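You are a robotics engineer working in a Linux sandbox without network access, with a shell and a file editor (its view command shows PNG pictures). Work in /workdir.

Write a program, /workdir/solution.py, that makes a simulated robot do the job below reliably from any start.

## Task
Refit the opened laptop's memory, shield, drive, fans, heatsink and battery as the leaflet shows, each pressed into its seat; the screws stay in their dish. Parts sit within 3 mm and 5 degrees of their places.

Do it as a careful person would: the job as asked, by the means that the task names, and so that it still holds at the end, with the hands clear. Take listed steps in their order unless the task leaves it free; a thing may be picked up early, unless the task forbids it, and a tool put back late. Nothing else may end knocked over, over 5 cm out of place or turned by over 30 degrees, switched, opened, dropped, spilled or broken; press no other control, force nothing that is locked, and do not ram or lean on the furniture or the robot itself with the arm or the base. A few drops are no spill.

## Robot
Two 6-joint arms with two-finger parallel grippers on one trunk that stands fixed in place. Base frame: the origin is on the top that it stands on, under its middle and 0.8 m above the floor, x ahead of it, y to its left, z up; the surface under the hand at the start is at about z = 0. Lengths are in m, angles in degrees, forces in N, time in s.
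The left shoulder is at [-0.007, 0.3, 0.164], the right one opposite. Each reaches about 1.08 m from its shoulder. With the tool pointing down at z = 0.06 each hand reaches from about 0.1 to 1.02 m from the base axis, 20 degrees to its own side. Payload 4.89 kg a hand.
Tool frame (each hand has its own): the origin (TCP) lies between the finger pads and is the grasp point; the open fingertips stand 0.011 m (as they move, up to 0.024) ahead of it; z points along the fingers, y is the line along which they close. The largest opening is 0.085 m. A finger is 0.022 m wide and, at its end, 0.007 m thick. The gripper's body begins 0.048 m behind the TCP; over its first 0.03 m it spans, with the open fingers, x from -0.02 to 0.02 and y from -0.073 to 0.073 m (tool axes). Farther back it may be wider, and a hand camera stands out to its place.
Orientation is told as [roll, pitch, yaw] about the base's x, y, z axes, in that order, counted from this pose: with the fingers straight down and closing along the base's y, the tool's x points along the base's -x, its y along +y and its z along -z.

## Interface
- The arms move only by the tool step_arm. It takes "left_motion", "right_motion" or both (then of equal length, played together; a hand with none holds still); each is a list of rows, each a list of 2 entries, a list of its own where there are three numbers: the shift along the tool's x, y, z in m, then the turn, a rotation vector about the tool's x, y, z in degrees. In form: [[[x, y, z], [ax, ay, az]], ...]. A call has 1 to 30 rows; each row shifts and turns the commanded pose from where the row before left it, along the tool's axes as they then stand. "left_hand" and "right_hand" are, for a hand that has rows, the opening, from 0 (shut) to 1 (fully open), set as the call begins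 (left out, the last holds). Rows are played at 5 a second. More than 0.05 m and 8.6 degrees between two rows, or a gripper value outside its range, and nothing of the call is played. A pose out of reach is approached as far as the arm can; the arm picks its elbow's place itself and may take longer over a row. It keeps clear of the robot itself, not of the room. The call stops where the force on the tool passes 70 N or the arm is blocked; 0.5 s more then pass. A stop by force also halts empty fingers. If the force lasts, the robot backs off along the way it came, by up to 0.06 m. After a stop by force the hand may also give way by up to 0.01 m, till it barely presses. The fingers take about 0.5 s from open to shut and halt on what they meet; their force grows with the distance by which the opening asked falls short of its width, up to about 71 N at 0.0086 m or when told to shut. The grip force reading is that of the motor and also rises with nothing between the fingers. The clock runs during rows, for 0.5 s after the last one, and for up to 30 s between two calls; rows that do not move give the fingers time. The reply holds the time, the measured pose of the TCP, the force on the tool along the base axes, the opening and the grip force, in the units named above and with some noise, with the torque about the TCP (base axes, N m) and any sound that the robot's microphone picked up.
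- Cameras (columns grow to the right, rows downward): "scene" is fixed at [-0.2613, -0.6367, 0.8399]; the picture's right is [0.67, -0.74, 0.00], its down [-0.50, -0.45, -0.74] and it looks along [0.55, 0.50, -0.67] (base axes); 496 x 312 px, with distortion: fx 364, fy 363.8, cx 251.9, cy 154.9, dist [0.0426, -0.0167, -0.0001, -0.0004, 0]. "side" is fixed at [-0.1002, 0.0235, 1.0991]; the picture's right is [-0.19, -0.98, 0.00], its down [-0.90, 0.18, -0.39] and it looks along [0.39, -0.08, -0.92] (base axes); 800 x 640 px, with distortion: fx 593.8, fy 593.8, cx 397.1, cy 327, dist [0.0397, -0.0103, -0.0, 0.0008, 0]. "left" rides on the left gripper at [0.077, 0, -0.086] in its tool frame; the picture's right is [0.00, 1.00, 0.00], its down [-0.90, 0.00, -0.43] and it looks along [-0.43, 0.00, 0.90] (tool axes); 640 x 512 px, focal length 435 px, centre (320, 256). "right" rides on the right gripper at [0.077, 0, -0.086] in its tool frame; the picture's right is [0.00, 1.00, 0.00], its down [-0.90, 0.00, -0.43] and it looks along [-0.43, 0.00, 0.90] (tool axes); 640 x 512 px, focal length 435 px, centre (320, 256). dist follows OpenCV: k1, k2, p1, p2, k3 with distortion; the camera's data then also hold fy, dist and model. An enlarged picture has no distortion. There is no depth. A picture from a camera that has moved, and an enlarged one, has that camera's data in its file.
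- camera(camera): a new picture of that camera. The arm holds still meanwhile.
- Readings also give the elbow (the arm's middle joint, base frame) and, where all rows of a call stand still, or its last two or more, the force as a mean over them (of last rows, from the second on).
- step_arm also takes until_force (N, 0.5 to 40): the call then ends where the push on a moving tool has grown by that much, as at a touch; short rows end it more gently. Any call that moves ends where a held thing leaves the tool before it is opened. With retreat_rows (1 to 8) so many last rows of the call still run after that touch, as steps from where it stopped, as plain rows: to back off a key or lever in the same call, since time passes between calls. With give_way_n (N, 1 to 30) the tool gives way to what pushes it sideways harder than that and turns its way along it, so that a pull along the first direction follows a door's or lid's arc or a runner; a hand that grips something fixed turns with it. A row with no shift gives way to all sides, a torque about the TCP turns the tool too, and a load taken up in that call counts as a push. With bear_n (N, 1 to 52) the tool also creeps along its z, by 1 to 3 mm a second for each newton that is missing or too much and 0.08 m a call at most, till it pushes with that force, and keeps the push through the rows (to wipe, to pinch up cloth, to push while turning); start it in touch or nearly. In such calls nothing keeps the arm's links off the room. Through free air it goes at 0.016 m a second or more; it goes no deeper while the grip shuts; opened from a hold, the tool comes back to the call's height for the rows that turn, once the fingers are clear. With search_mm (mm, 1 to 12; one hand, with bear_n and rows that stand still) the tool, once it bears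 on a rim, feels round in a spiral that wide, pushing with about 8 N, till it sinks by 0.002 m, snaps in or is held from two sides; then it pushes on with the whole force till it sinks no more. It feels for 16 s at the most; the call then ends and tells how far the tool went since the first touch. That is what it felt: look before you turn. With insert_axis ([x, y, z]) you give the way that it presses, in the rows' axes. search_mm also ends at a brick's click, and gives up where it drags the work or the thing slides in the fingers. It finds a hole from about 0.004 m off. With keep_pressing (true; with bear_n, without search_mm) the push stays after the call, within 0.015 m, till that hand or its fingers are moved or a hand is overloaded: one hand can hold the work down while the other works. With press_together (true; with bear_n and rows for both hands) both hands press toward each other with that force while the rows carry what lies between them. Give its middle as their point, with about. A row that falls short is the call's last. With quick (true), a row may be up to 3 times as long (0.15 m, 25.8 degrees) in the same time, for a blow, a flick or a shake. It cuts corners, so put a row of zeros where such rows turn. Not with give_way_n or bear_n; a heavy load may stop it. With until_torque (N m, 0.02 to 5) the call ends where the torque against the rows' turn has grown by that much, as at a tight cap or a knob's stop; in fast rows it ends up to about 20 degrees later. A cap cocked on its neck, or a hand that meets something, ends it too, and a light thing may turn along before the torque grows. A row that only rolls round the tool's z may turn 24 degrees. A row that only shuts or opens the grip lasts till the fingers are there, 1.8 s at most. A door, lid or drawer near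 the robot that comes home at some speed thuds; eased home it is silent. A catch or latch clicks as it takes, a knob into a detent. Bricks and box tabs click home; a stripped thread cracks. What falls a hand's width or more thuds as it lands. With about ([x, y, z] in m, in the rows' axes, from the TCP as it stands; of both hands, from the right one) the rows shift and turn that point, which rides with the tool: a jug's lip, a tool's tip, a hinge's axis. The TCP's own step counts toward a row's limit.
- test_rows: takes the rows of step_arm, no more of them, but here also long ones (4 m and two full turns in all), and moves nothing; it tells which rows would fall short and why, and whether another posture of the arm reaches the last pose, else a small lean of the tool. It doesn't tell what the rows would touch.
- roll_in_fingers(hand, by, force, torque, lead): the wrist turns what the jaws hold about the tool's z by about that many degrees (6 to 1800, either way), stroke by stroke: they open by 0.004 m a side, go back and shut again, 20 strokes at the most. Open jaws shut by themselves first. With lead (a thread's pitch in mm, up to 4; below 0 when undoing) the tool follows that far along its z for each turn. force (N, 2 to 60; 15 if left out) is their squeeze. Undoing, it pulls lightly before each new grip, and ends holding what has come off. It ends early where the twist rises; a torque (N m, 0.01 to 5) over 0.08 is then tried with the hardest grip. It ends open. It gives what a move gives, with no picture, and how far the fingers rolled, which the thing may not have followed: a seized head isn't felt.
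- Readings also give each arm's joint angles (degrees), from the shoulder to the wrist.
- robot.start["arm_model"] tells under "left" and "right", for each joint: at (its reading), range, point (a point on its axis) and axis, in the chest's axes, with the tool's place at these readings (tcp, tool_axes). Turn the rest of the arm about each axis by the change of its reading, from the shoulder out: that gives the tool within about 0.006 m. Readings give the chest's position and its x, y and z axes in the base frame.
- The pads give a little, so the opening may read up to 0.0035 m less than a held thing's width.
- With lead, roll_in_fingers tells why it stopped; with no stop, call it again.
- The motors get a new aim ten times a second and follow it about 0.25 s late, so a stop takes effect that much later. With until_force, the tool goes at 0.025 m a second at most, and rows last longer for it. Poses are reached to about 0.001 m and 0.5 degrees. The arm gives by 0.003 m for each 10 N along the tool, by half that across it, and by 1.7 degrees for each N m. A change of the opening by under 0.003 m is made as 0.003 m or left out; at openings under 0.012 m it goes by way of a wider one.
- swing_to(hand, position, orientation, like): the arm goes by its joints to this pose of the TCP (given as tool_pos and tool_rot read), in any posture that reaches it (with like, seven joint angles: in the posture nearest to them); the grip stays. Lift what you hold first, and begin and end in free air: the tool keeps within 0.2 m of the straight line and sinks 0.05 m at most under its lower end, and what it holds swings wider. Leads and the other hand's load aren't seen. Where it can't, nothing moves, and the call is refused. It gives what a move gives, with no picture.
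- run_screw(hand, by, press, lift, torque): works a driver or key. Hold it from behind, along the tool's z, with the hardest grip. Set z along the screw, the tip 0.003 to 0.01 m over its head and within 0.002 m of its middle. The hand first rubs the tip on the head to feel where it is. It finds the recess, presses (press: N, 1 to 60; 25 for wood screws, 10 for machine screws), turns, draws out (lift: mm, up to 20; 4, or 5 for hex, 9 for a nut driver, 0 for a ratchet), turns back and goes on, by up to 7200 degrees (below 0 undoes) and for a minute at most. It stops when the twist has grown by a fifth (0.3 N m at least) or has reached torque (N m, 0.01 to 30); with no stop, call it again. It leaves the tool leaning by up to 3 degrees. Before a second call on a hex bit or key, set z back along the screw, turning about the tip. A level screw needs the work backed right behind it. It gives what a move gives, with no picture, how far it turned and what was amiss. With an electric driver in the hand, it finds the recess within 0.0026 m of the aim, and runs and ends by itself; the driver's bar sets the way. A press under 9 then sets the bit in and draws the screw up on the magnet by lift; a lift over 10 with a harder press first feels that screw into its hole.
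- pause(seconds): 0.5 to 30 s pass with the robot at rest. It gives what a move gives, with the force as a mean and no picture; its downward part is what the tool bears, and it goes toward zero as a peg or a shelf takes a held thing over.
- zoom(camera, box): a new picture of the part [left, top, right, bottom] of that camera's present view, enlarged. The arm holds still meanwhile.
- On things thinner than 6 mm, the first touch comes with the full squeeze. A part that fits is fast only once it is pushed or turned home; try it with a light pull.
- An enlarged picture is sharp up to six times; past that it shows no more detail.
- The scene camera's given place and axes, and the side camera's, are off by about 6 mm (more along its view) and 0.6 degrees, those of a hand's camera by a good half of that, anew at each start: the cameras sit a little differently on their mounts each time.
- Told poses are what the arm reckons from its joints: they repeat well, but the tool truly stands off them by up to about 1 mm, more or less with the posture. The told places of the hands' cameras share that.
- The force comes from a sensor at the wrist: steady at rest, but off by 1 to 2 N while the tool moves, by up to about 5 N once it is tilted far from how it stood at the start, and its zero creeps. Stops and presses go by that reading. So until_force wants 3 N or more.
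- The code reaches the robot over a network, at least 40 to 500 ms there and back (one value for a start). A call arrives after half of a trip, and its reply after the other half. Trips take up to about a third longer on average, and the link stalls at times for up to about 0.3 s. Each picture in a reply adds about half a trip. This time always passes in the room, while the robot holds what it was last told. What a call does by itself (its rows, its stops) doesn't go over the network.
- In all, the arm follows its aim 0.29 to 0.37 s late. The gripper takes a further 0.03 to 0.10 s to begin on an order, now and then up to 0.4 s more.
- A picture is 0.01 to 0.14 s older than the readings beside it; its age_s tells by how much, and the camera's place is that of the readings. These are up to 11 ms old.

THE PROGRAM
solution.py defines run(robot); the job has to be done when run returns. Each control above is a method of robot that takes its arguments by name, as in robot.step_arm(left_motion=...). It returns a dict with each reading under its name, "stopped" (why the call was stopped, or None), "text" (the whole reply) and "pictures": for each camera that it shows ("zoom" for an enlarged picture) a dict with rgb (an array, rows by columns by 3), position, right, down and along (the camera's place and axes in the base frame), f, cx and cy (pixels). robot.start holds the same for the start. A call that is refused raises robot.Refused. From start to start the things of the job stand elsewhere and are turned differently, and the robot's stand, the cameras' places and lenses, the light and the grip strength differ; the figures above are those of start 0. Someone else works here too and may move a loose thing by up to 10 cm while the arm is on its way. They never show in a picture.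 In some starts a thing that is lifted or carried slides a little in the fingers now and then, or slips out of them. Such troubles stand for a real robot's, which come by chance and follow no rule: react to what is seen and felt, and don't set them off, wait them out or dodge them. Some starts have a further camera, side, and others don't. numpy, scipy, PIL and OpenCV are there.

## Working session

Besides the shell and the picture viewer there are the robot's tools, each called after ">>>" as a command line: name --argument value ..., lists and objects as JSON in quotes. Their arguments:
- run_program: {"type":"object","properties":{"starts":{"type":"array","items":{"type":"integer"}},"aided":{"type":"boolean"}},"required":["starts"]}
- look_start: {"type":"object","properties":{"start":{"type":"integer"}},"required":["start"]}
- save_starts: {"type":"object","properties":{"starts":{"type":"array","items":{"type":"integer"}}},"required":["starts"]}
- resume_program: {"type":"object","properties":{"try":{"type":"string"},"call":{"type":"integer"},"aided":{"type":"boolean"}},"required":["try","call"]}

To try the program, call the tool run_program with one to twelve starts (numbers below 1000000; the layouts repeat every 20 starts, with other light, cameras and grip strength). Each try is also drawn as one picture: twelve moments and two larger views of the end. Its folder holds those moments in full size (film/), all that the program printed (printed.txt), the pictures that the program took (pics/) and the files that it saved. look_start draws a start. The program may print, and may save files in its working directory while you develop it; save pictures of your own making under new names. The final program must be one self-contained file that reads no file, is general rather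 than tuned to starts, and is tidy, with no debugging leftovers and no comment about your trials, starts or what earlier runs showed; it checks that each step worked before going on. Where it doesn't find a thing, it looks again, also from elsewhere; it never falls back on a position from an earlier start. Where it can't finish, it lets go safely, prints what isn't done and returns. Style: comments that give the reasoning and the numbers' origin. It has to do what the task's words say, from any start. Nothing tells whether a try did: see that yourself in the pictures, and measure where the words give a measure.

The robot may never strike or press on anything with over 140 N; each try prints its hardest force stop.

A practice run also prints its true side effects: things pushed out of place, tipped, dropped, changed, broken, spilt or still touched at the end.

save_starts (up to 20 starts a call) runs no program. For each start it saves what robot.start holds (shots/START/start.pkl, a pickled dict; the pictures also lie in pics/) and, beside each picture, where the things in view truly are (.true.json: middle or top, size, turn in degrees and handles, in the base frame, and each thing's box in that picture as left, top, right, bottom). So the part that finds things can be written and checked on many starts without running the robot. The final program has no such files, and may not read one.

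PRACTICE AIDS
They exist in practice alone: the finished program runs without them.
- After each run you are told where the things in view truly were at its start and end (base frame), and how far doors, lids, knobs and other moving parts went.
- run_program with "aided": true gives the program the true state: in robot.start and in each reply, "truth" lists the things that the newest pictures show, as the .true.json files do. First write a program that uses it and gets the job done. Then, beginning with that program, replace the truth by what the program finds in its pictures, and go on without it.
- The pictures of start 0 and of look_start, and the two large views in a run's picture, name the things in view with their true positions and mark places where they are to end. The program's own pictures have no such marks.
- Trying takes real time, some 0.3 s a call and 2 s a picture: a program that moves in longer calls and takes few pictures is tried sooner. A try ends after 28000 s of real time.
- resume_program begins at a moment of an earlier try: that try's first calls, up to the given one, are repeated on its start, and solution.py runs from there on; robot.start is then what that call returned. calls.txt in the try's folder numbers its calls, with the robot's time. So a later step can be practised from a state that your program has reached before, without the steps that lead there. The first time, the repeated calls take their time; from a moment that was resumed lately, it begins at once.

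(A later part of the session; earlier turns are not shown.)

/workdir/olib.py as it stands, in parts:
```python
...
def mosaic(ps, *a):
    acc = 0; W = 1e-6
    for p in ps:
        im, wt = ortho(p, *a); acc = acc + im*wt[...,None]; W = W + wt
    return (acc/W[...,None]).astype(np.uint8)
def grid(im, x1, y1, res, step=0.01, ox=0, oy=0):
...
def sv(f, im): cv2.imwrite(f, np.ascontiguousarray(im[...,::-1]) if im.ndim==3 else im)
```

View /workdir/v/a.png

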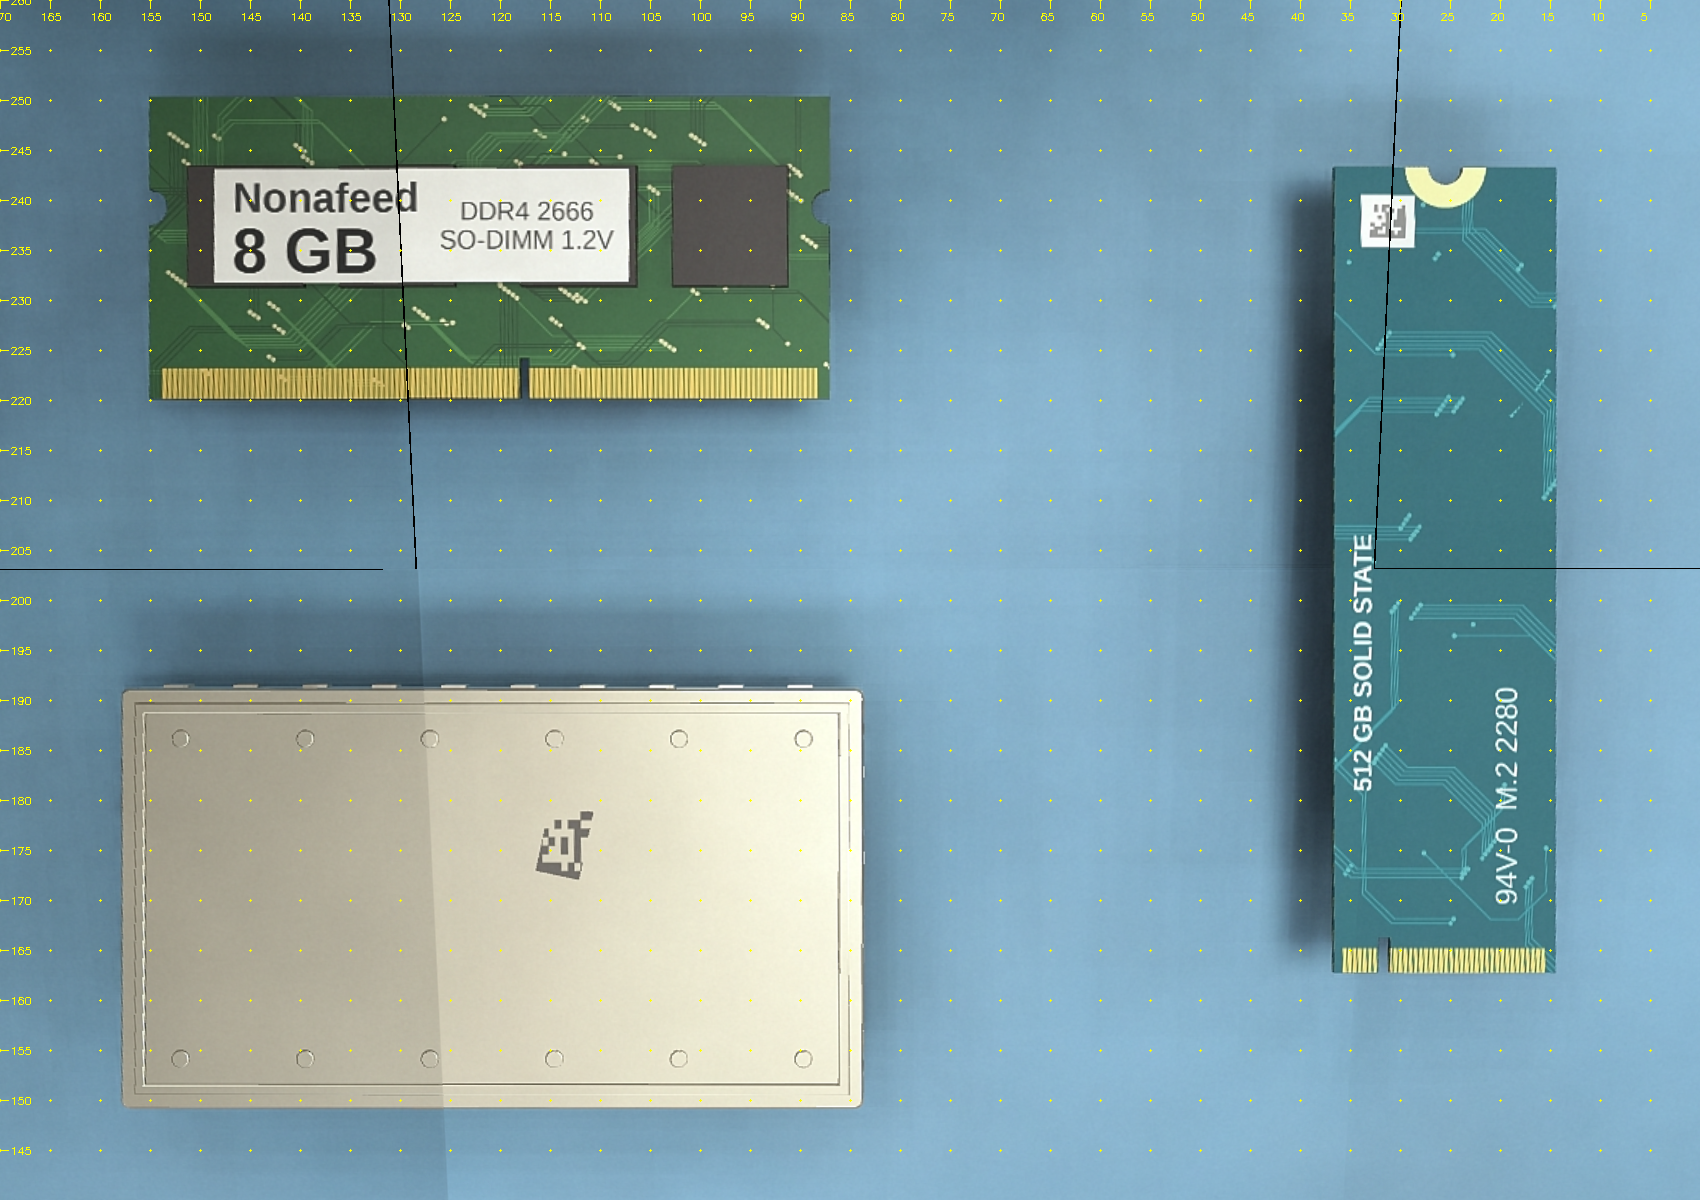

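View /workdir/v/b.png

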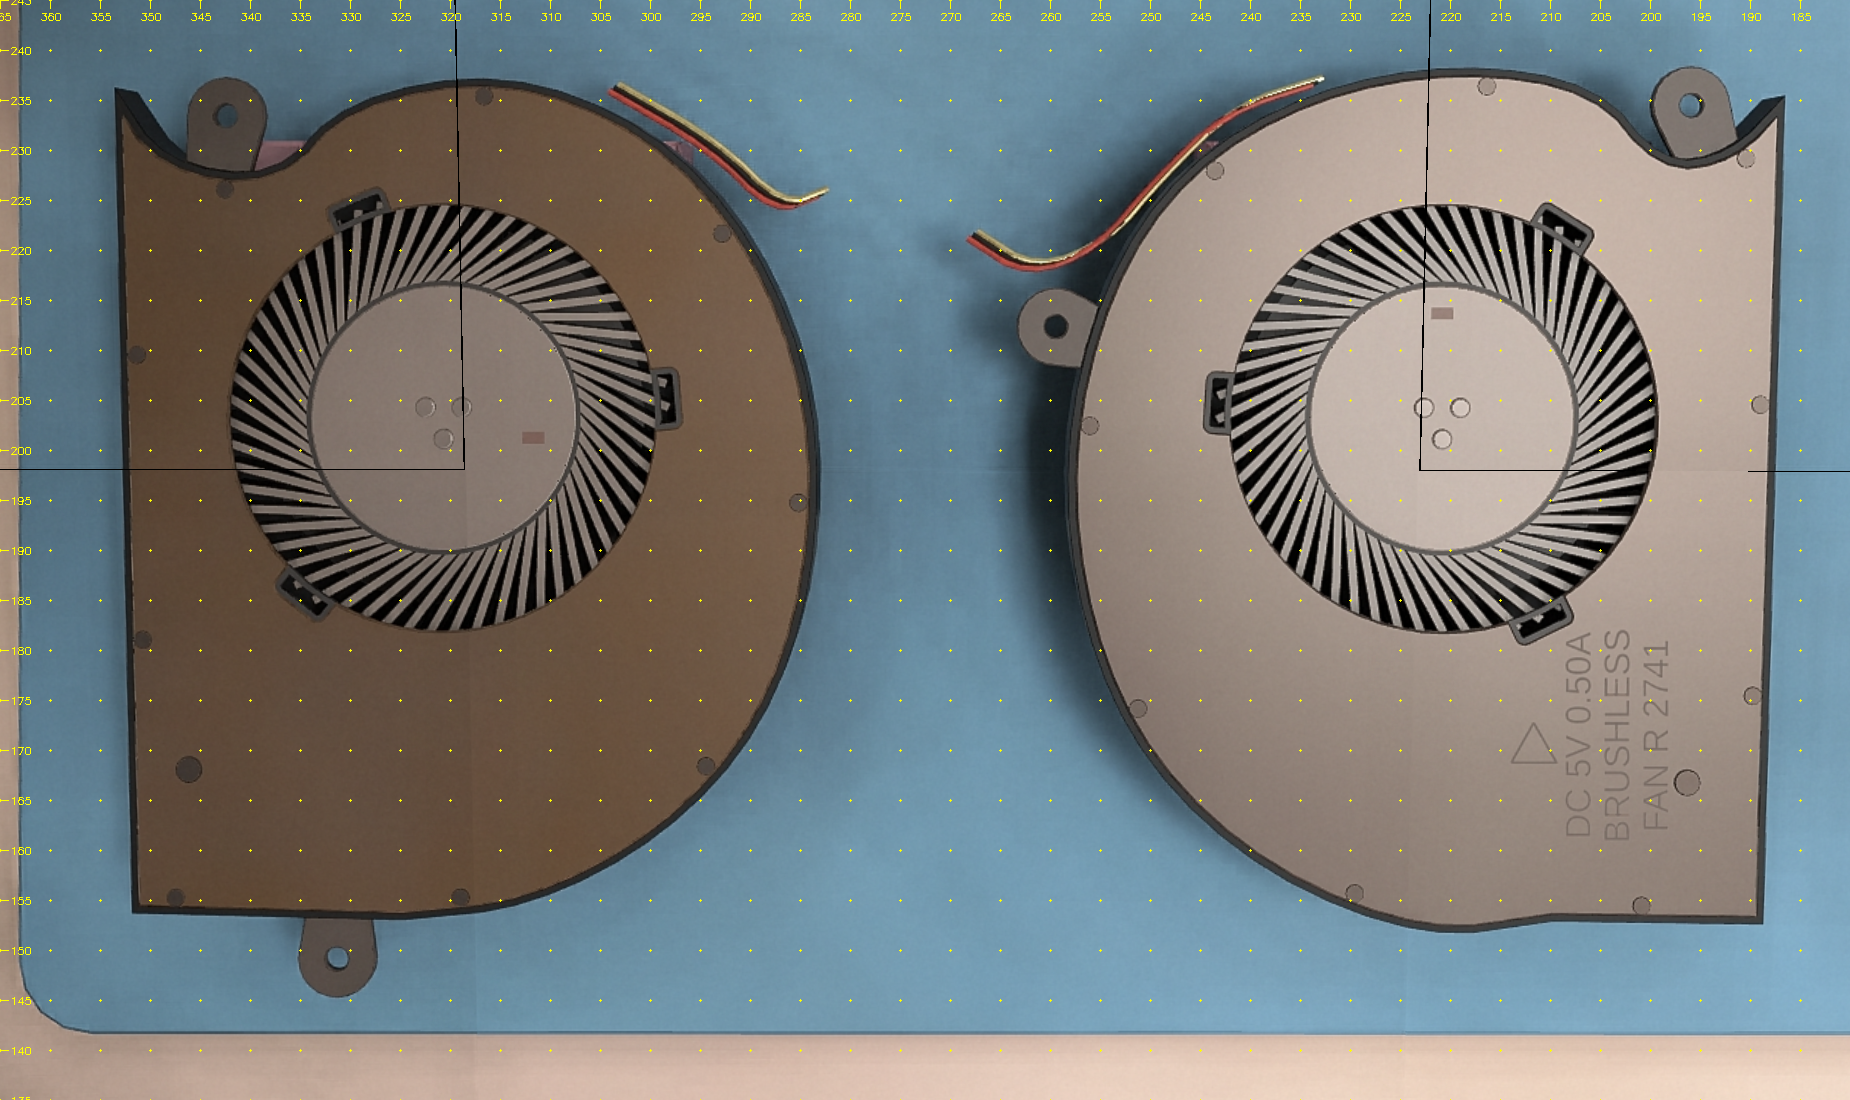

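View /workdir/v/c.png

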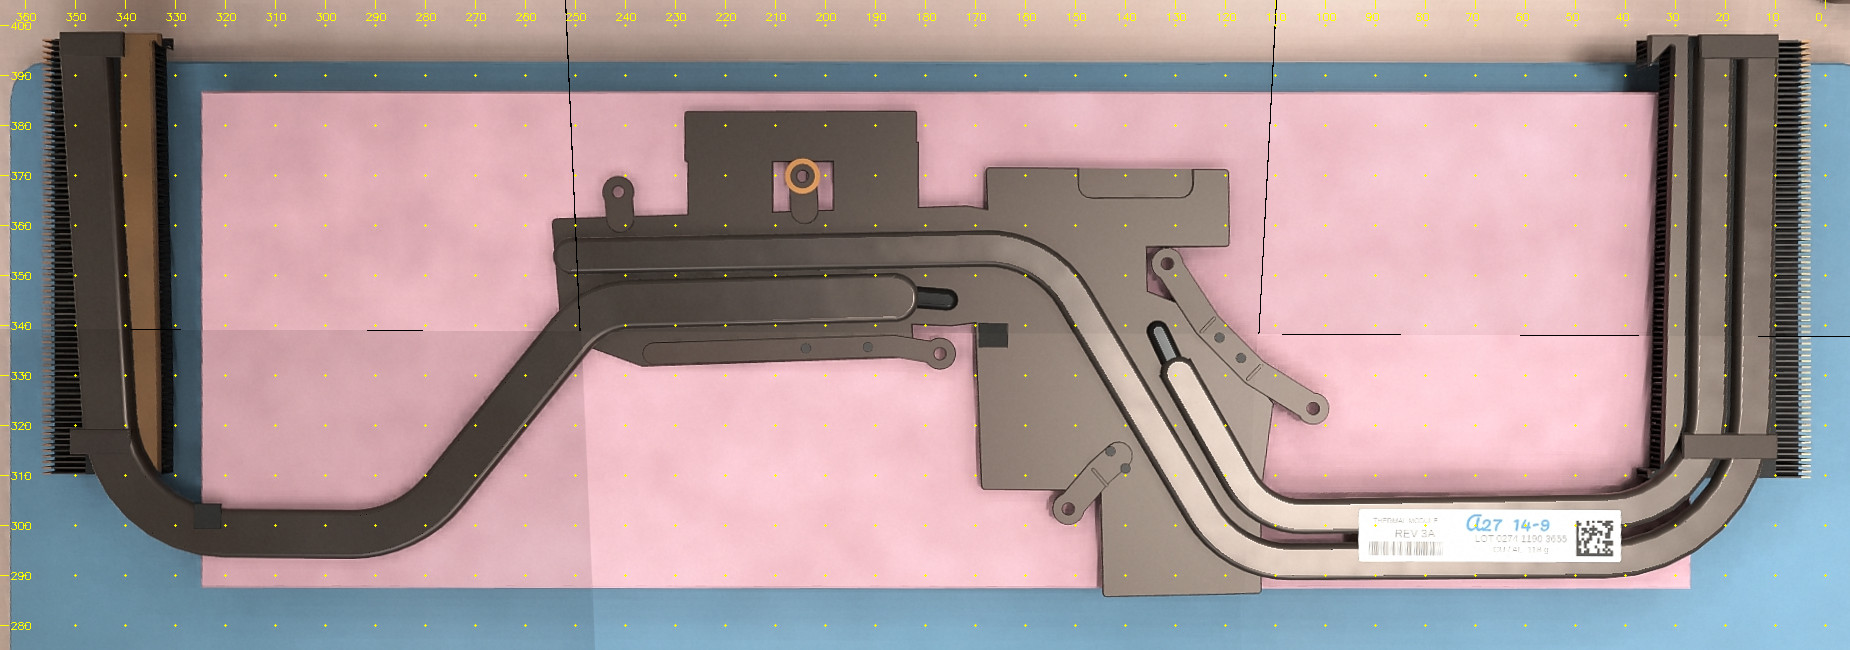

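```bash
cd /workdir && ls && cat xlib.py && ls runs
```

```text
ba.py
ba_lap.pkl
ba_parts.pkl
e1.py
e2.py
e3.py
e4.py
e5.py
e6.py
e7.py
hm.py
mont.py
olib.py
pics
rm.py
runs
shots
solution.py
start0
tab.py
v
xlib.py
import numpy as np, cv2, pickle, os, sys, time
from scipy.spatial.transform import Rotation as Rot
np.set_printoptions(precision=4, suppress=True, linewidth=160)
R0 = np.diag([-1., 1., -1.])
def ori(roll=0, pitch=0, yaw=0):
    return Rot.from_euler('xyz', [roll, pitch, yaw], degrees=True).as_matrix() @ R0
class X:
    def __init__(s, robot):
        s.r = robot; s.last = robot.start; s.n = 0; s.shots = {}
    def pose(s, h):
        return np.array(s.last[h+'_tool_pos'], float), ori(*s.last[h+'_tool_rot'])
    def rows(s, h, p, R, step=0.04, turn=8):
        p0, Ra = s.pose(h)
        rv = Rot.from_matrix(Ra.T @ R).as_rotvec()
        d = np.array(p) - p0
        n = max(1, int(np.ceil(max(np.linalg.norm(d)/step, np.degrees(np.linalg.norm(rv))/turn))))
        out = []
        for i in range(n):
            Ri = Ra @ Rot.from_rotvec(rv*i/n).as_matrix()
            out.append([(Ri.T @ d/n).tolist(), np.degrees(rv/n).tolist()])
        return out
    def step(s, h, rows, grip=None, **kw):
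        for i in range(0, len(rows), 30):
            a = {h+'_motion': rows[i:i+30]}
            if grip is not None: a[h+'_hand'] = float(grip)
            s.last = s.r.step_arm(**a, **kw)
            if s.last['stopped']:
                print('STOP', s.last['stopped']); break
        return s.last
    def go(s, h, p, R=None, grip=None, step=0.04, turn=8, **kw):
        if R is None: R = s.pose(h)[1]
        return s.step(h, s.rows(h, p, R, step, turn), grip, **kw)
    def show(s, h, tag=''):
        l = s.last
        print(tag, 't', l['time_s'], h, l[h+'_tool_pos'], l[h+'_tool_rot'], 'F', l[h+'_contact_force'], 'T', l[h+'_torque'], 'w', l[h+'_grip_width'], l[h+'_grasp_force'], 'stop', l['stopped'], [x for x in l['text'].split('\n') if 'sound' in x or 'hear' in x])
    def pic(s, cam, name, box=None):
        r = s.r.camera(camera=cam) if box is None else s.r.zoom(camera=cam, box=[int(b) for b in box])
        p = r['pictures'][cam if box is None else 'zoom']
        s.shots[name] = dict(p, truth=r.get('truth'), reading={k: v for k, v in r.items() if k not in ('pictures', 'truth')})
        return p
    def save(s):
        pickle.dump(s.shots, open('shots.pkl', 'wb'))
        for k, p in s.shots.items():
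            cv2.imwrite('x_'+k+'.png', p['rgb'][..., ::-1])
def proj(p, P):
    d = np.asarray(P, float) - p['position']
    z = d @ p['along']
    return np.stack([p['cx'] + p['f']*(d @ p['right'])/z, p['cy'] + p['f']*(d @ p['down'])/z], -1)
CAM = np.array([0.077, 0, -0.086]); ALONG = np.array([-0.43, 0, 0.903])
def lookpose(P, R, dist):
    return np.array(P) - R @ (CAM + ALONG*dist)
def zoomat(x, h, name, P, k=6):
    p, R = x.pose(h)
    c = dict(position=p+R@CAM, along=R@ALONG, right=R[:,1], down=R@np.array([-0.903,0,-0.43]), f=435.1, cx=320, cy=256)
    u, v = proj(c, P)
    w, hh = 640/k, 512/k
    u = np.clip(u, w/2, 640-w/2); v = np.clip(v, hh/2, 512-hh/2)
    return x.pic(h, name, [round(u-w/2), round(v-hh/2), round(u+w/2), round(v+hh/2)])
def touch(x, h, zmin, f=3.5, step=0.001, grip=None):
    p, R = x.pose(h)
    n = int(np.ceil((p[2]-zmin)/step))
    rows = [[(R.T@np.array([0,0,-step])).tolist(), [0,0,0]]]*n
    for i in range(0, n, 30):
        x.last = x.r.step_arm(**{h+'_motion': rows[i:i+30]}, until_force=f)
        if x.last['stopped']: break
    return x.last
def still(x, h, grip=None, n=2):
    return x.step(h, [[[0,0,0],[0,0,0]]]*n, grip)
def fk(model, q, chest=np.array([0,0,0.164])):
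    R = np.eye(3); t = np.zeros(3); pts = []
    for a0, a, pt, ax in zip(model['at'], q, model['point'], model['axis']):
        pt = np.array(pt); ax = np.array(ax, float)
        pts.append(R@pt+t+chest)
        if not ax.any(): continue
        Ri = Rot.from_rotvec(ax/np.linalg.norm(ax)*np.radians(a-a0)).as_matrix()
        t = t + R@(pt - Ri@pt); R = R@Ri
    return R@np.array(model['tcp'])+t+chest, R@np.array(model['tool_axes']).T, np.array(pts)
def rpy(R):
    return Rot.from_matrix(R@R0).as_euler('xyz', degrees=True)
def tip(w):
    return 0.0243 - (0.055-np.sqrt(0.055**2-(w/2-0.006)**2))
def swing(x, h, q):
    p, R, _ = fk(x.r.start['arm_model'][h], q)
    x.last = x.r.swing_to(hand=h, position=p.tolist(), orientation=rpy(R).tolist(), like=list(q))
    print('swing', h, x.last[h+'_joint angles'], x.last[h+'_tool_pos'], x.last['stopped'])
def park(x, h):
    for j1 in (-50, -100, -150):
        swing(x, h, [j1, 0, 0, 105, 105, 90, 0])
def tr(x, *names):
    for t in x.last.get('truth') or []:
        if any(n in t['name'] for n in names): print('   truth', t['name'], t.get('centre'), t.get('yaw'), t.get('tilt'), t.get('foot_top_z'))
def note(x):
    known = ('time_s','left','right','chest','head')
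    return [l for l in x.last['text'].split('\n') if not l.startswith(known)]
def show(s, h, tag=''):
    l = s.last
    print(tag, 't', l['time_s'], l[h+'_tool_pos'], l[h+'_tool_rot'], 'F', l[h+'_contact_force'], 'T', l[h+'_torque'], 'w', l[h+'_grip_width'], l[h+'_grasp_force'], [n[:60] if n.startswith('stopped in') else n for n in note(s)])
X.show = show
def vmove(x, h, dz, n=1, **kw):
    p, R = x.pose(h)
    return x.step(h, [[(R.T@np.array([0,0,dz/n])).tolist(), [0,0,0]]]*n, **kw)
def look(x, h, name, box=None, names=()):
    p = x.pic(h, name, box)
    for t in x.shots[name]['truth'] or []:
        if any(n == t['name'] for n in names): print('   truth', t['name'], t.get('centre'), t.get('yaw'), t.get('tilt'), t.get('foot_top_z'))
def retreat(x):
    for h,s in (('left',1),('right',-1)):
        p,R = x.pose(h)
        if p[0] > 0.36:
            d = p[0]-0.34
            x.go(h, p+np.array([-d, s*0.4*d, 0]), R)
def park(x, h):
    s = -1
    swing(x, h, [-60, -15, 0, 125, 110, 90, 0])
    swing(x, h, [-150, -5, 0, 120, 115, 90, 0])
def tiles(x, h, name, k=3, rows=(0,1), cols=(0,1,2)):
    w, hh = 640/k, 512/k
    x.pic(h, name)
    for i in rows:
        for j in cols:
            x.pic(h, '%s_%d%d'%(name,i,j), [round(j*w), round(i*hh), round((j+1)*w), round((i+1)*hh)])
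def aim(P, R, dist, v=170):
    d = ALONG + np.array([-0.903,0,-0.43])*(v-256)/435.1
    d /= np.linalg.norm(d)
    return np.array(P) - R @ (CAM + d*dist)
def safe_go(x, h, p, R, grip=None):
    x.go(h, p, R, grip); x.go(h, p, R); x.show(h)
def save_only(x):
    pickle.dump(x.shots, open('shots.pkl', 'wb'))
002_start1
003_start4
004_start4
005_start4
006_start12
007_start4
008_start4
009_start4
010_start4
011_start4
012_start4
013_start4
014_start12
015_start4
```

```bash
cd /workdir && cat olib.py ba.py e7.py mont.py && cat shots/0/*.true.json 2>/dev/null | head -c 3000; ls shots/0 shots/0/*
```

```text
import numpy as np, cv2, pickle
from xlib import *
def ortho(p, x0, x1, y0, y1, z, res):
    """top view as seen from the robot: up is +x, left is +y"""
    xs = x1 - (np.arange(round((x1-x0)/res))+.5)*res
    ys = y1 - (np.arange(round((y1-y0)/res))+.5)*res
    P = np.stack(np.broadcast_arrays(xs[:,None], ys[None,:], np.array(z)), -1)
    uv = proj(p, P).astype(np.float32) - 0.5
    im = cv2.remap(p['rgb'], uv[...,0], uv[...,1], cv2.INTER_LINEAR)
    h,w = p['rgb'].shape[:2]
    wt = np.clip(np.minimum(np.minimum(uv[...,0], w-1-uv[...,0]), np.minimum(uv[...,1], h-1-uv[...,1])), 0, 40)
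    return im, wt
def mosaic(ps, *a):
    acc = 0; W = 1e-6
    for p in ps:
        im, wt = ortho(p, *a); acc = acc + im*wt[...,None]; W = W + wt
    return (acc/W[...,None]).astype(np.uint8)
def grid(im, x1, y1, res, step=0.01, ox=0, oy=0):
    im = im.copy(); h,w = im.shape[:2]
    k = np.floor((x1-ox)/step)
    while (x1-ox-k*step)/res < h:
        v = int(round((x1-ox-k*step)/res)); cv2.line(im,(0,v),(8,v),(255,255,0),1); cv2.putText(im,'%d'%round(k*step*1000),(10,v+4),0,0.35,(255,255,0),1)
        j = np.floor((y1-oy)/step)
        while (y1-oy-j*step)/res < w:
            u = int(round((y1-oy-j*step)/res)); cv2.circle(im,(u,v),1,(255,255,0),-1); j-=1
        k -= 1
    j = np.floor((y1-oy)/step)
    while (y1-oy-j*step)/res < w:
        u = int(round((y1-oy-j*step)/res)); cv2.line(im,(u,0),(u,8),(255,255,0),1); cv2.putText(im,'%d'%round(j*step*1000),(u-10,20),0,0.35,(255,255,0),1); j-=1
    return im
def sv(f, im): cv2.imwrite(f, np.ascontiguousarray(im[...,::-1]) if im.ndim==3 else im)
from olib import *
from scipy.optimize import least_squares
from scipy.spatial import cKDTree
import sys
def camR(p):
    M = np.stack([p['right'],p['down'],p['along']],1); u,_,vt=np.linalg.svd(M); return u@vt
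def fix(p, c, d=np.zeros(6)):
    R = camR(p); q = dict(p)
    q['position'] = p['position'] + R@c[:3] + d[:3]
    R = Rot.from_rotvec(d[3:]).as_matrix()@R@Rot.from_rotvec(c[3:]).as_matrix()
    q['right'],q['down'],q['along'] = R.T
    return q
def ba(path, views, z0):
    S = pickle.load(open(path,'rb')); sift = cv2.SIFT_create(contrastThreshold=0.02, enable_precise_upscale=True)
    F = {}
    for v in views:
        N=[];D=[]
        for k,p in S.items():
            if not k.startswith(v+'_'): continue
            kp,de = sift.detectAndCompute(cv2.cvtColor(p['rgb'],cv2.COLOR_RGB2GRAY),None)
            if de is None: continue
            uv=np.array([q.pt for q in kp])+.5; ok=np.array([q.size<12 for q in kp])
            N.append(((uv-[p['cx'],p['cy']])/p['f'])[ok]);D.append(de[ok])
        N=np.vstack(N);D=np.vstack(D);p=S[v+'_00']
        d=np.c_[N,np.ones(len(N))]@camR(p).T; G=p['position']+d*((z0-p['position'][2])/d[:,2])[:,None]
        F[v]=(N,D,G,p)
    M=[]
    for i,a in enumerate(views):
        for j,b in enumerate(views):
            if j<=i: continue
            m=cv2.BFMatcher().knnMatch(F[a][1],F[b][1],k=2)
            m=[q[0] for q in m if q[0].distance<0.7*q[1].distance and np.linalg.norm(F[a][2][q[0].queryIdx]-F[b][2][q[0].trainIdx])<0.02]
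            if len(m)>10: M.append((i,j,F[a][0][[q.queryIdx for q in m]],F[b][0][[q.trainIdx for q in m]]))
    print([(i,j,len(a)) for i,j,a,b in M])
    def geo(x):
        cams=[fix(F[v][3],x[:6],x[6+6*i:12+6*i]) for i,v in enumerate(views)]; r=[];P=[]
        for i,j,a,b in M:
            da=np.c_[a,np.ones(len(a))]@camR(cams[i]).T; db=np.c_[b,np.ones(len(b))]@camR(cams[j]).T
            n=np.cross(da,db); nn=np.linalg.norm(n,axis=1); t=cams[j]['position']-cams[i]['position']
            r.append(n@t/nn); s=np.einsum('ij,ij->i',np.cross(t,db),n)/nn**2; P.append(np.c_[cams[i]['position']+da*s[:,None], nn])
        return np.concatenate(r),np.vstack(P)
    def res(x):
        r=geo(x)[0]/fs
        return np.r_[np.sign(r)*np.sqrt(np.log1p(r*r))*0.3, (x[6:].reshape(-1,6)/np.array([2e-4]*3+[4e-4]*3)).ravel()]
    x=np.zeros(6+6*len(views))
    for fs in (3e-3,5e-4,1e-4): x=least_squares(res,x,x_scale=1e-3,max_nfev=25).x
    r,P=geo(x); print('cal',x[:3]*1e3,np.degrees(x[3:6]),'med res mm',np.median(abs(r))*1e3)
    print(np.c_[x[6:].reshape(-1,6)[:,:3]*1e3,np.degrees(x[6:].reshape(-1,6)[:,3:])])
    out={k:fix(p,x[:6],x[6+6*views.index(k.split('_')[0]):][:6]) for k,p in S.items() if k.split('_')[0] in views}
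    return out,P[(abs(r)<1e-4)&(P[:,3]>0.25)][:,:3],x
if __name__=='__main__':
    pickle.dump(ba('runs/014_start12/shots.pkl',list('abcdefg'),0.009),open('ba_lap.pkl','wb'))
    pickle.dump(ba('runs/015_start4/shots.pkl',list('abcdiefg'),0.017),open('ba_parts.pkl','wb'))
def run(robot):
    x = X(robot); h = 'left'
    retreat(x)
    L = np.array([0.265,0.175,0.015])
    views = [('a',(0,14,0),L,0.335), ('b',(0,-10,0),L+[0.06,0,0],0.3), ('c',(0,14,0),[0.2,0.08,0.015],0.2), ('d',(0,20,0),[0.195,0.27,0.02],0.2), ('i',(0,14,0),[0.335,0.18,0.02],0.28),
             ('e',(0,0,90),L+[0,-0.02,0],0.27), ('f',(0,0,-90),L+[0.03,-0.05,0],0.27), ('g',(0,0,-170),L+[-0.04,-0.03,0],0.25)]
    for n,o,P,d in views:
        R = ori(*o)
        if n == 'f': x.go(h, [0.3,0.12,0.2], ori())
        safe_go(x, h, aim(P, R, d), R)
        tiles(x, h, n)
    save_only(x)
import sys,cv2,numpy as np
def mont(files,out,cols,w=None,labels=None):
    ims=[cv2.imread(f) if isinstance(f,str) else f for f in files]
    if w: ims=[cv2.resize(i,(w,int(i.shape[0]*w/i.shape[1])),interpolation=cv2.INTER_AREA if w<i.shape[1] else cv2.INTER_CUBIC) for i in ims]
    H=max(i.shape[0] for i in ims);W=max(i.shape[1] for i in ims)
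    rows=(len(ims)+cols-1)//cols
    M=np.zeros((rows*H,cols*W,3),np.uint8)
    for k,i in enumerate(ims):
        if i.ndim==2: i=cv2.cvtColor(i,cv2.COLOR_GRAY2BGR)
        i=i.copy()
        if labels: cv2.putText(i,str(labels[k]),(4,16),0,0.55,(0,255,255),2)
        M[k//cols*H:k//cols*H+i.shape[0],k%cols*W:k%cols*W+i.shape[1]]=i
    cv2.imwrite(out,M)
if __name__=='__main__':
    mont(sys.argv[4:],sys.argv[1],int(sys.argv[2]),int(sys.argv[3]) or None,[f.split('/')[-1][:-4] for f in sys.argv[4:]])
shots/0/start.pkl

shots/0:
pics
start.pkl

shots/0/pics:
000_left.json
000_left.png
000_left.true.json
000_right.json
000_right.png
000_right.true.json
000_scene.json
000_scene.png
000_scene.true.json
000_side.json
000_side.png
000_side.true.json
```

```bash
cd /workdir && cat shots/0/pics/000_side.true.json | python3 -c "
import json,sys
d=json.load(sys.stdin)
for t in (d if isinstance(d,list) else d.get('things',d)): print(t)
"; ls v | head -100; cat e5.py
```

```text
{'name': 'memory module', 'centre': [0.235, 0.12, 0.016], 'size': [0.067, 0.03, 0.003], 'yaw': -90.0, 'tilt': 0, 'foot_top_z': [0.015, 0.018], 'box': [296, 392, 334, 414]}
{'name': 'memory shield', 'centre': [0.17, 0.12, 0.013], 'size': [0.074, 0.043, 0.004], 'yaw': -90.0, 'tilt': 0, 'foot_top_z': [0.011, 0.015], 'box': [298, 422, 342, 452]}
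{'name': 'teal ssd', 'centre': [0.203, 0.025, 0.016], 'size': [0.08, 0.022, 0.002], 'yaw': 0.0, 'tilt': 0, 'foot_top_z': [0.015, 0.017], 'box': [358, 388, 377, 432]}
{'name': 'brown cooling fan', 'centre': [0.191, 0.317, 0.018], 'size': [0.071, 0.091, 0.006], 'yaw': -90.0, 'tilt': 0, 'foot_top_z': [0.015, 0.021], 'box': [189, 420, 230, 473]}
{'name': 'black cooling fan', 'centre': [0.195, 0.227, 0.018], 'size': [0.081, 0.086, 0.006], 'yaw': -90.0, 'tilt': 0, 'foot_top_z': [0.015, 0.021], 'box': [236, 408, 284, 457]}
{'name': 'heatsink', 'centre': [0.342, 0.181, 0.016], 'size': [0.353, 0.113, 0.007], 'yaw': -90.0, 'tilt': 1, 'foot_top_z': [0.01, 0.022], 'box': [183, 315, 369, 394]}
{'name': 'laptop battery', 'centre': [0.474, -0.43, 0.005], 'size': [0.284, 0.088, 0.006], 'yaw': -90.0, 'tilt': 2, 'foot_top_z': [0.0, 0.009], 'box': [486, 222, 601, 272]}
{'name': 'bit magnetiser', 'centre': [0.435, -0.021, 0.01], 'size': [0.025, 0.053, 0.019], 'yaw': -90.0, 'tilt': 0, 'foot_top_z': [0.0, 0.019], 'box': [362, 283, 378, 312]}
{'name': 'laptop leaflet', 'centre': [0.584, -0.058, 0.133], 'size': [0.42, 0.193, 0.265], 'yaw': -90.0, 'tilt': 0, 'foot_top_z': [0.0, 0.265], 'box': [270, 112, 481, 291]}
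{'name': 'laptop parts rest', 'centre': [0.265, 0.175, 0.008], 'size': [0.39, 0.26, 0.015], 'yaw': -90.0, 'tilt': 0, 'foot_top_z': [0.0, 0.015], 'box': [178, 316, 397, 483]}
{'name': 'red screwdriver', 'centre': [0.33, -0.062, 0.007], 'size': [0.016, 0.014, 0.132], 'yaw': 98.0, 'tilt': 90, 'foot_top_z': [0.0, 0.014], 'box': [386, 311, 411, 371]}
{'name': 'drive tester', 'centre': [0.59, -0.66, 0.012], 'size': [0.11, 0.072, 0.024], 'yaw': -90.0, 'tilt': 0, 'foot_top_z': [0.0, 0.024], 'box': [612, 163, 674, 196]}
{'name': 'test button', 'centre': [0.584, -0.693, 0.026], 'moves': 'slides', 'axis': [0.0, 0.0, -1.0], 'now': -0.0, 'shut_open': [0.0, 0.002], 'box': [657, 176, 665, 183]}
{'name': 'red antenna lead', 'centre': [0.362, -0.503, 0.045], 'handles': [[0.372, -0.503, 0.049]], 'moves': 'turns', 'axis': [0.61, 0.79, 0.0], 'pivot': [0.323, -0.476, 0.016], 'now': 150.0, 'shut_open': [0.0, 150.0]}
{'name': 'drive tester plug', 'centre': [0.728, -0.8, 0.15], 'size': [0.036, 0.04, 0.043], 'yaw': -90.0, 'tilt': 90, 'foot_top_z': [0.13, 0.17], 'box': [699, 69, 726, 96]}
{'name': 'right fan wheel', 'centre': [0.203, 0.22, 0.018], 'moves': 'turns', 'axis': [0.0, 0.0, -1.0], 'pivot': [0.203, 0.22, 0.018], 'now': -0.0, 'shut_open': [0.0, 360.0], 'box': [252, 418, 275, 441]}
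a.png
b.png
c.png
def run(robot):
    x = X(robot); h = 'left'
    N = ['memory module']
    x.go(h, [0.235,0.12,0.0125+tip(0.066)], ori(), 0.88, step=0.01)
    for w in (0.0665, 0.061):
        still(x, h, w/0.085, 4)
    x.show(h,'grip')
    vmove(x, h, 0.04, 4)
    x.go(h, [0.2255,-0.2687,0.06], ori(), step=0.02)
    x.go(h, [0.2255,-0.2687,0.034], ori(), step=0.01); x.show(h)
    look(x, h, 'hover', names=N)
    touch(x, h, 0.02, step=0.0005); x.show(h, 'touch')
    look(x, h, 'touch', names=N)
    still(x, h, 0.9, 4); x.show(h, 'open')
    vmove(x, h, 0.02, 3)
    look(x, h, 'after', names=N)
    still(x, h, 0.0, 4)
    touch(x, h, 0.02, step=0.001); x.show(h, 'touch')
    for f in (5,10,15,20,30,45):
        x.last = robot.step_arm(left_motion=[[[0,0,0],[0,0,0]]]*8, bear_n=f); x.show(h, 'bear %d'%f)
        look(x, h, 'bear%d'%f, names=N)
    vmove(x, h, 0.02, 3, grip=1)
    look(x, h, 'after2', names=N)
    x.save()
```

View /workdir/start0/pics/000_side.png

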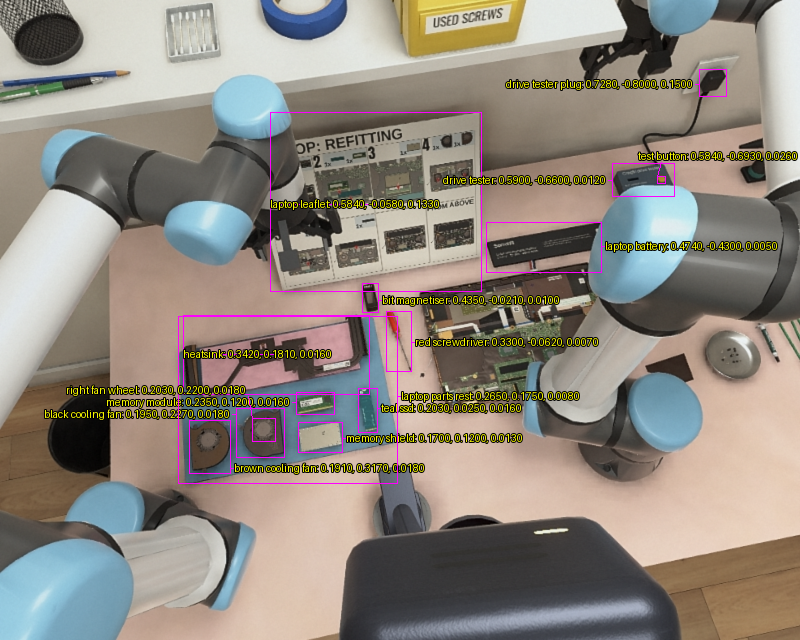

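View /workdir/runs/008_start4/x_leafabove.png

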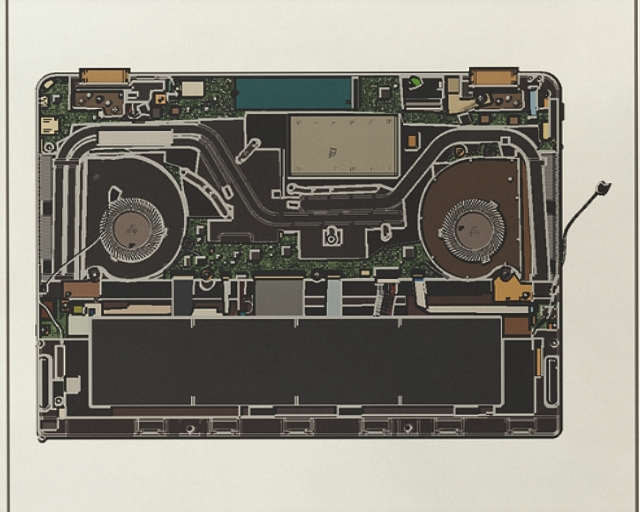

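```bash
cd /workdir && cat > mk1.py <<'E'
from ba import *
C,P,x=pickle.load(open('ba_lap.pkl','rb'))
print(sorted(C))
ps=[C[k] for k in C if k[0] in 'ab' and '_' in k]
im=mosaic(ps,0.35-0.135,0.35+0.135,0.05-0.19,0.05+0.19,0.0098,0.00028)
sv('v/a.png',grid(im,0.35+0.135,0.05+0.19,0.00028,0.01,0.35,0.05))
C,P,x=pickle.load(open('ba_parts.pkl','rb'))
print(sorted(C))
ps=[C[k] for k in C if k[0] in 'b' and '_' in k]
im=mosaic(ps,0.135,0.405,-0.015,0.365,0.018,0.00028)
sv('v/b.png',grid(im,0.405,0.365,0.00028,0.01))
E
python3 mk1.py
```

```text
['a', 'a_00', 'a_01', 'a_02', 'a_10', 'a_11', 'a_12', 'b', 'b_00', 'b_01', 'b_02', 'b_10', 'b_11', 'b_12', 'c', 'c_00', 'c_01', 'c_02', 'c_10', 'c_11', 'c_12', 'd', 'd_00', 'd_01', 'd_02', 'd_10', 'd_11', 'd_12', 'e', 'e_00', 'e_01', 'e_02', 'e_10', 'e_11', 'e_12', 'f', 'f_00', 'f_01', 'f_02', 'f_10', 'f_11', 'f_12', 'g', 'g_00', 'g_01', 'g_02', 'g_10', 'g_11', 'g_12']
['a', 'a_00', 'a_01', 'a_02', 'a_10', 'a_11', 'a_12', 'b', 'b_00', 'b_01', 'b_02', 'b_10', 'b_11', 'b_12', 'c', 'c_00', 'c_01', 'c_02', 'c_10', 'c_11', 'c_12', 'd', 'd_00', 'd_01', 'd_02', 'd_10', 'd_11', 'd_12', 'e', 'e_00', 'e_01', 'e_02', 'e_10', 'e_11', 'e_12', 'f', 'f_00', 'f_01', 'f_02', 'f_10', 'f_11', 'f_12', 'g', 'g_00', 'g_01', 'g_02', 'g_10', 'g_11', 'g_12', 'i', 'i_00', 'i_01', 'i_02', 'i_10', 'i_11', 'i_12']
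```

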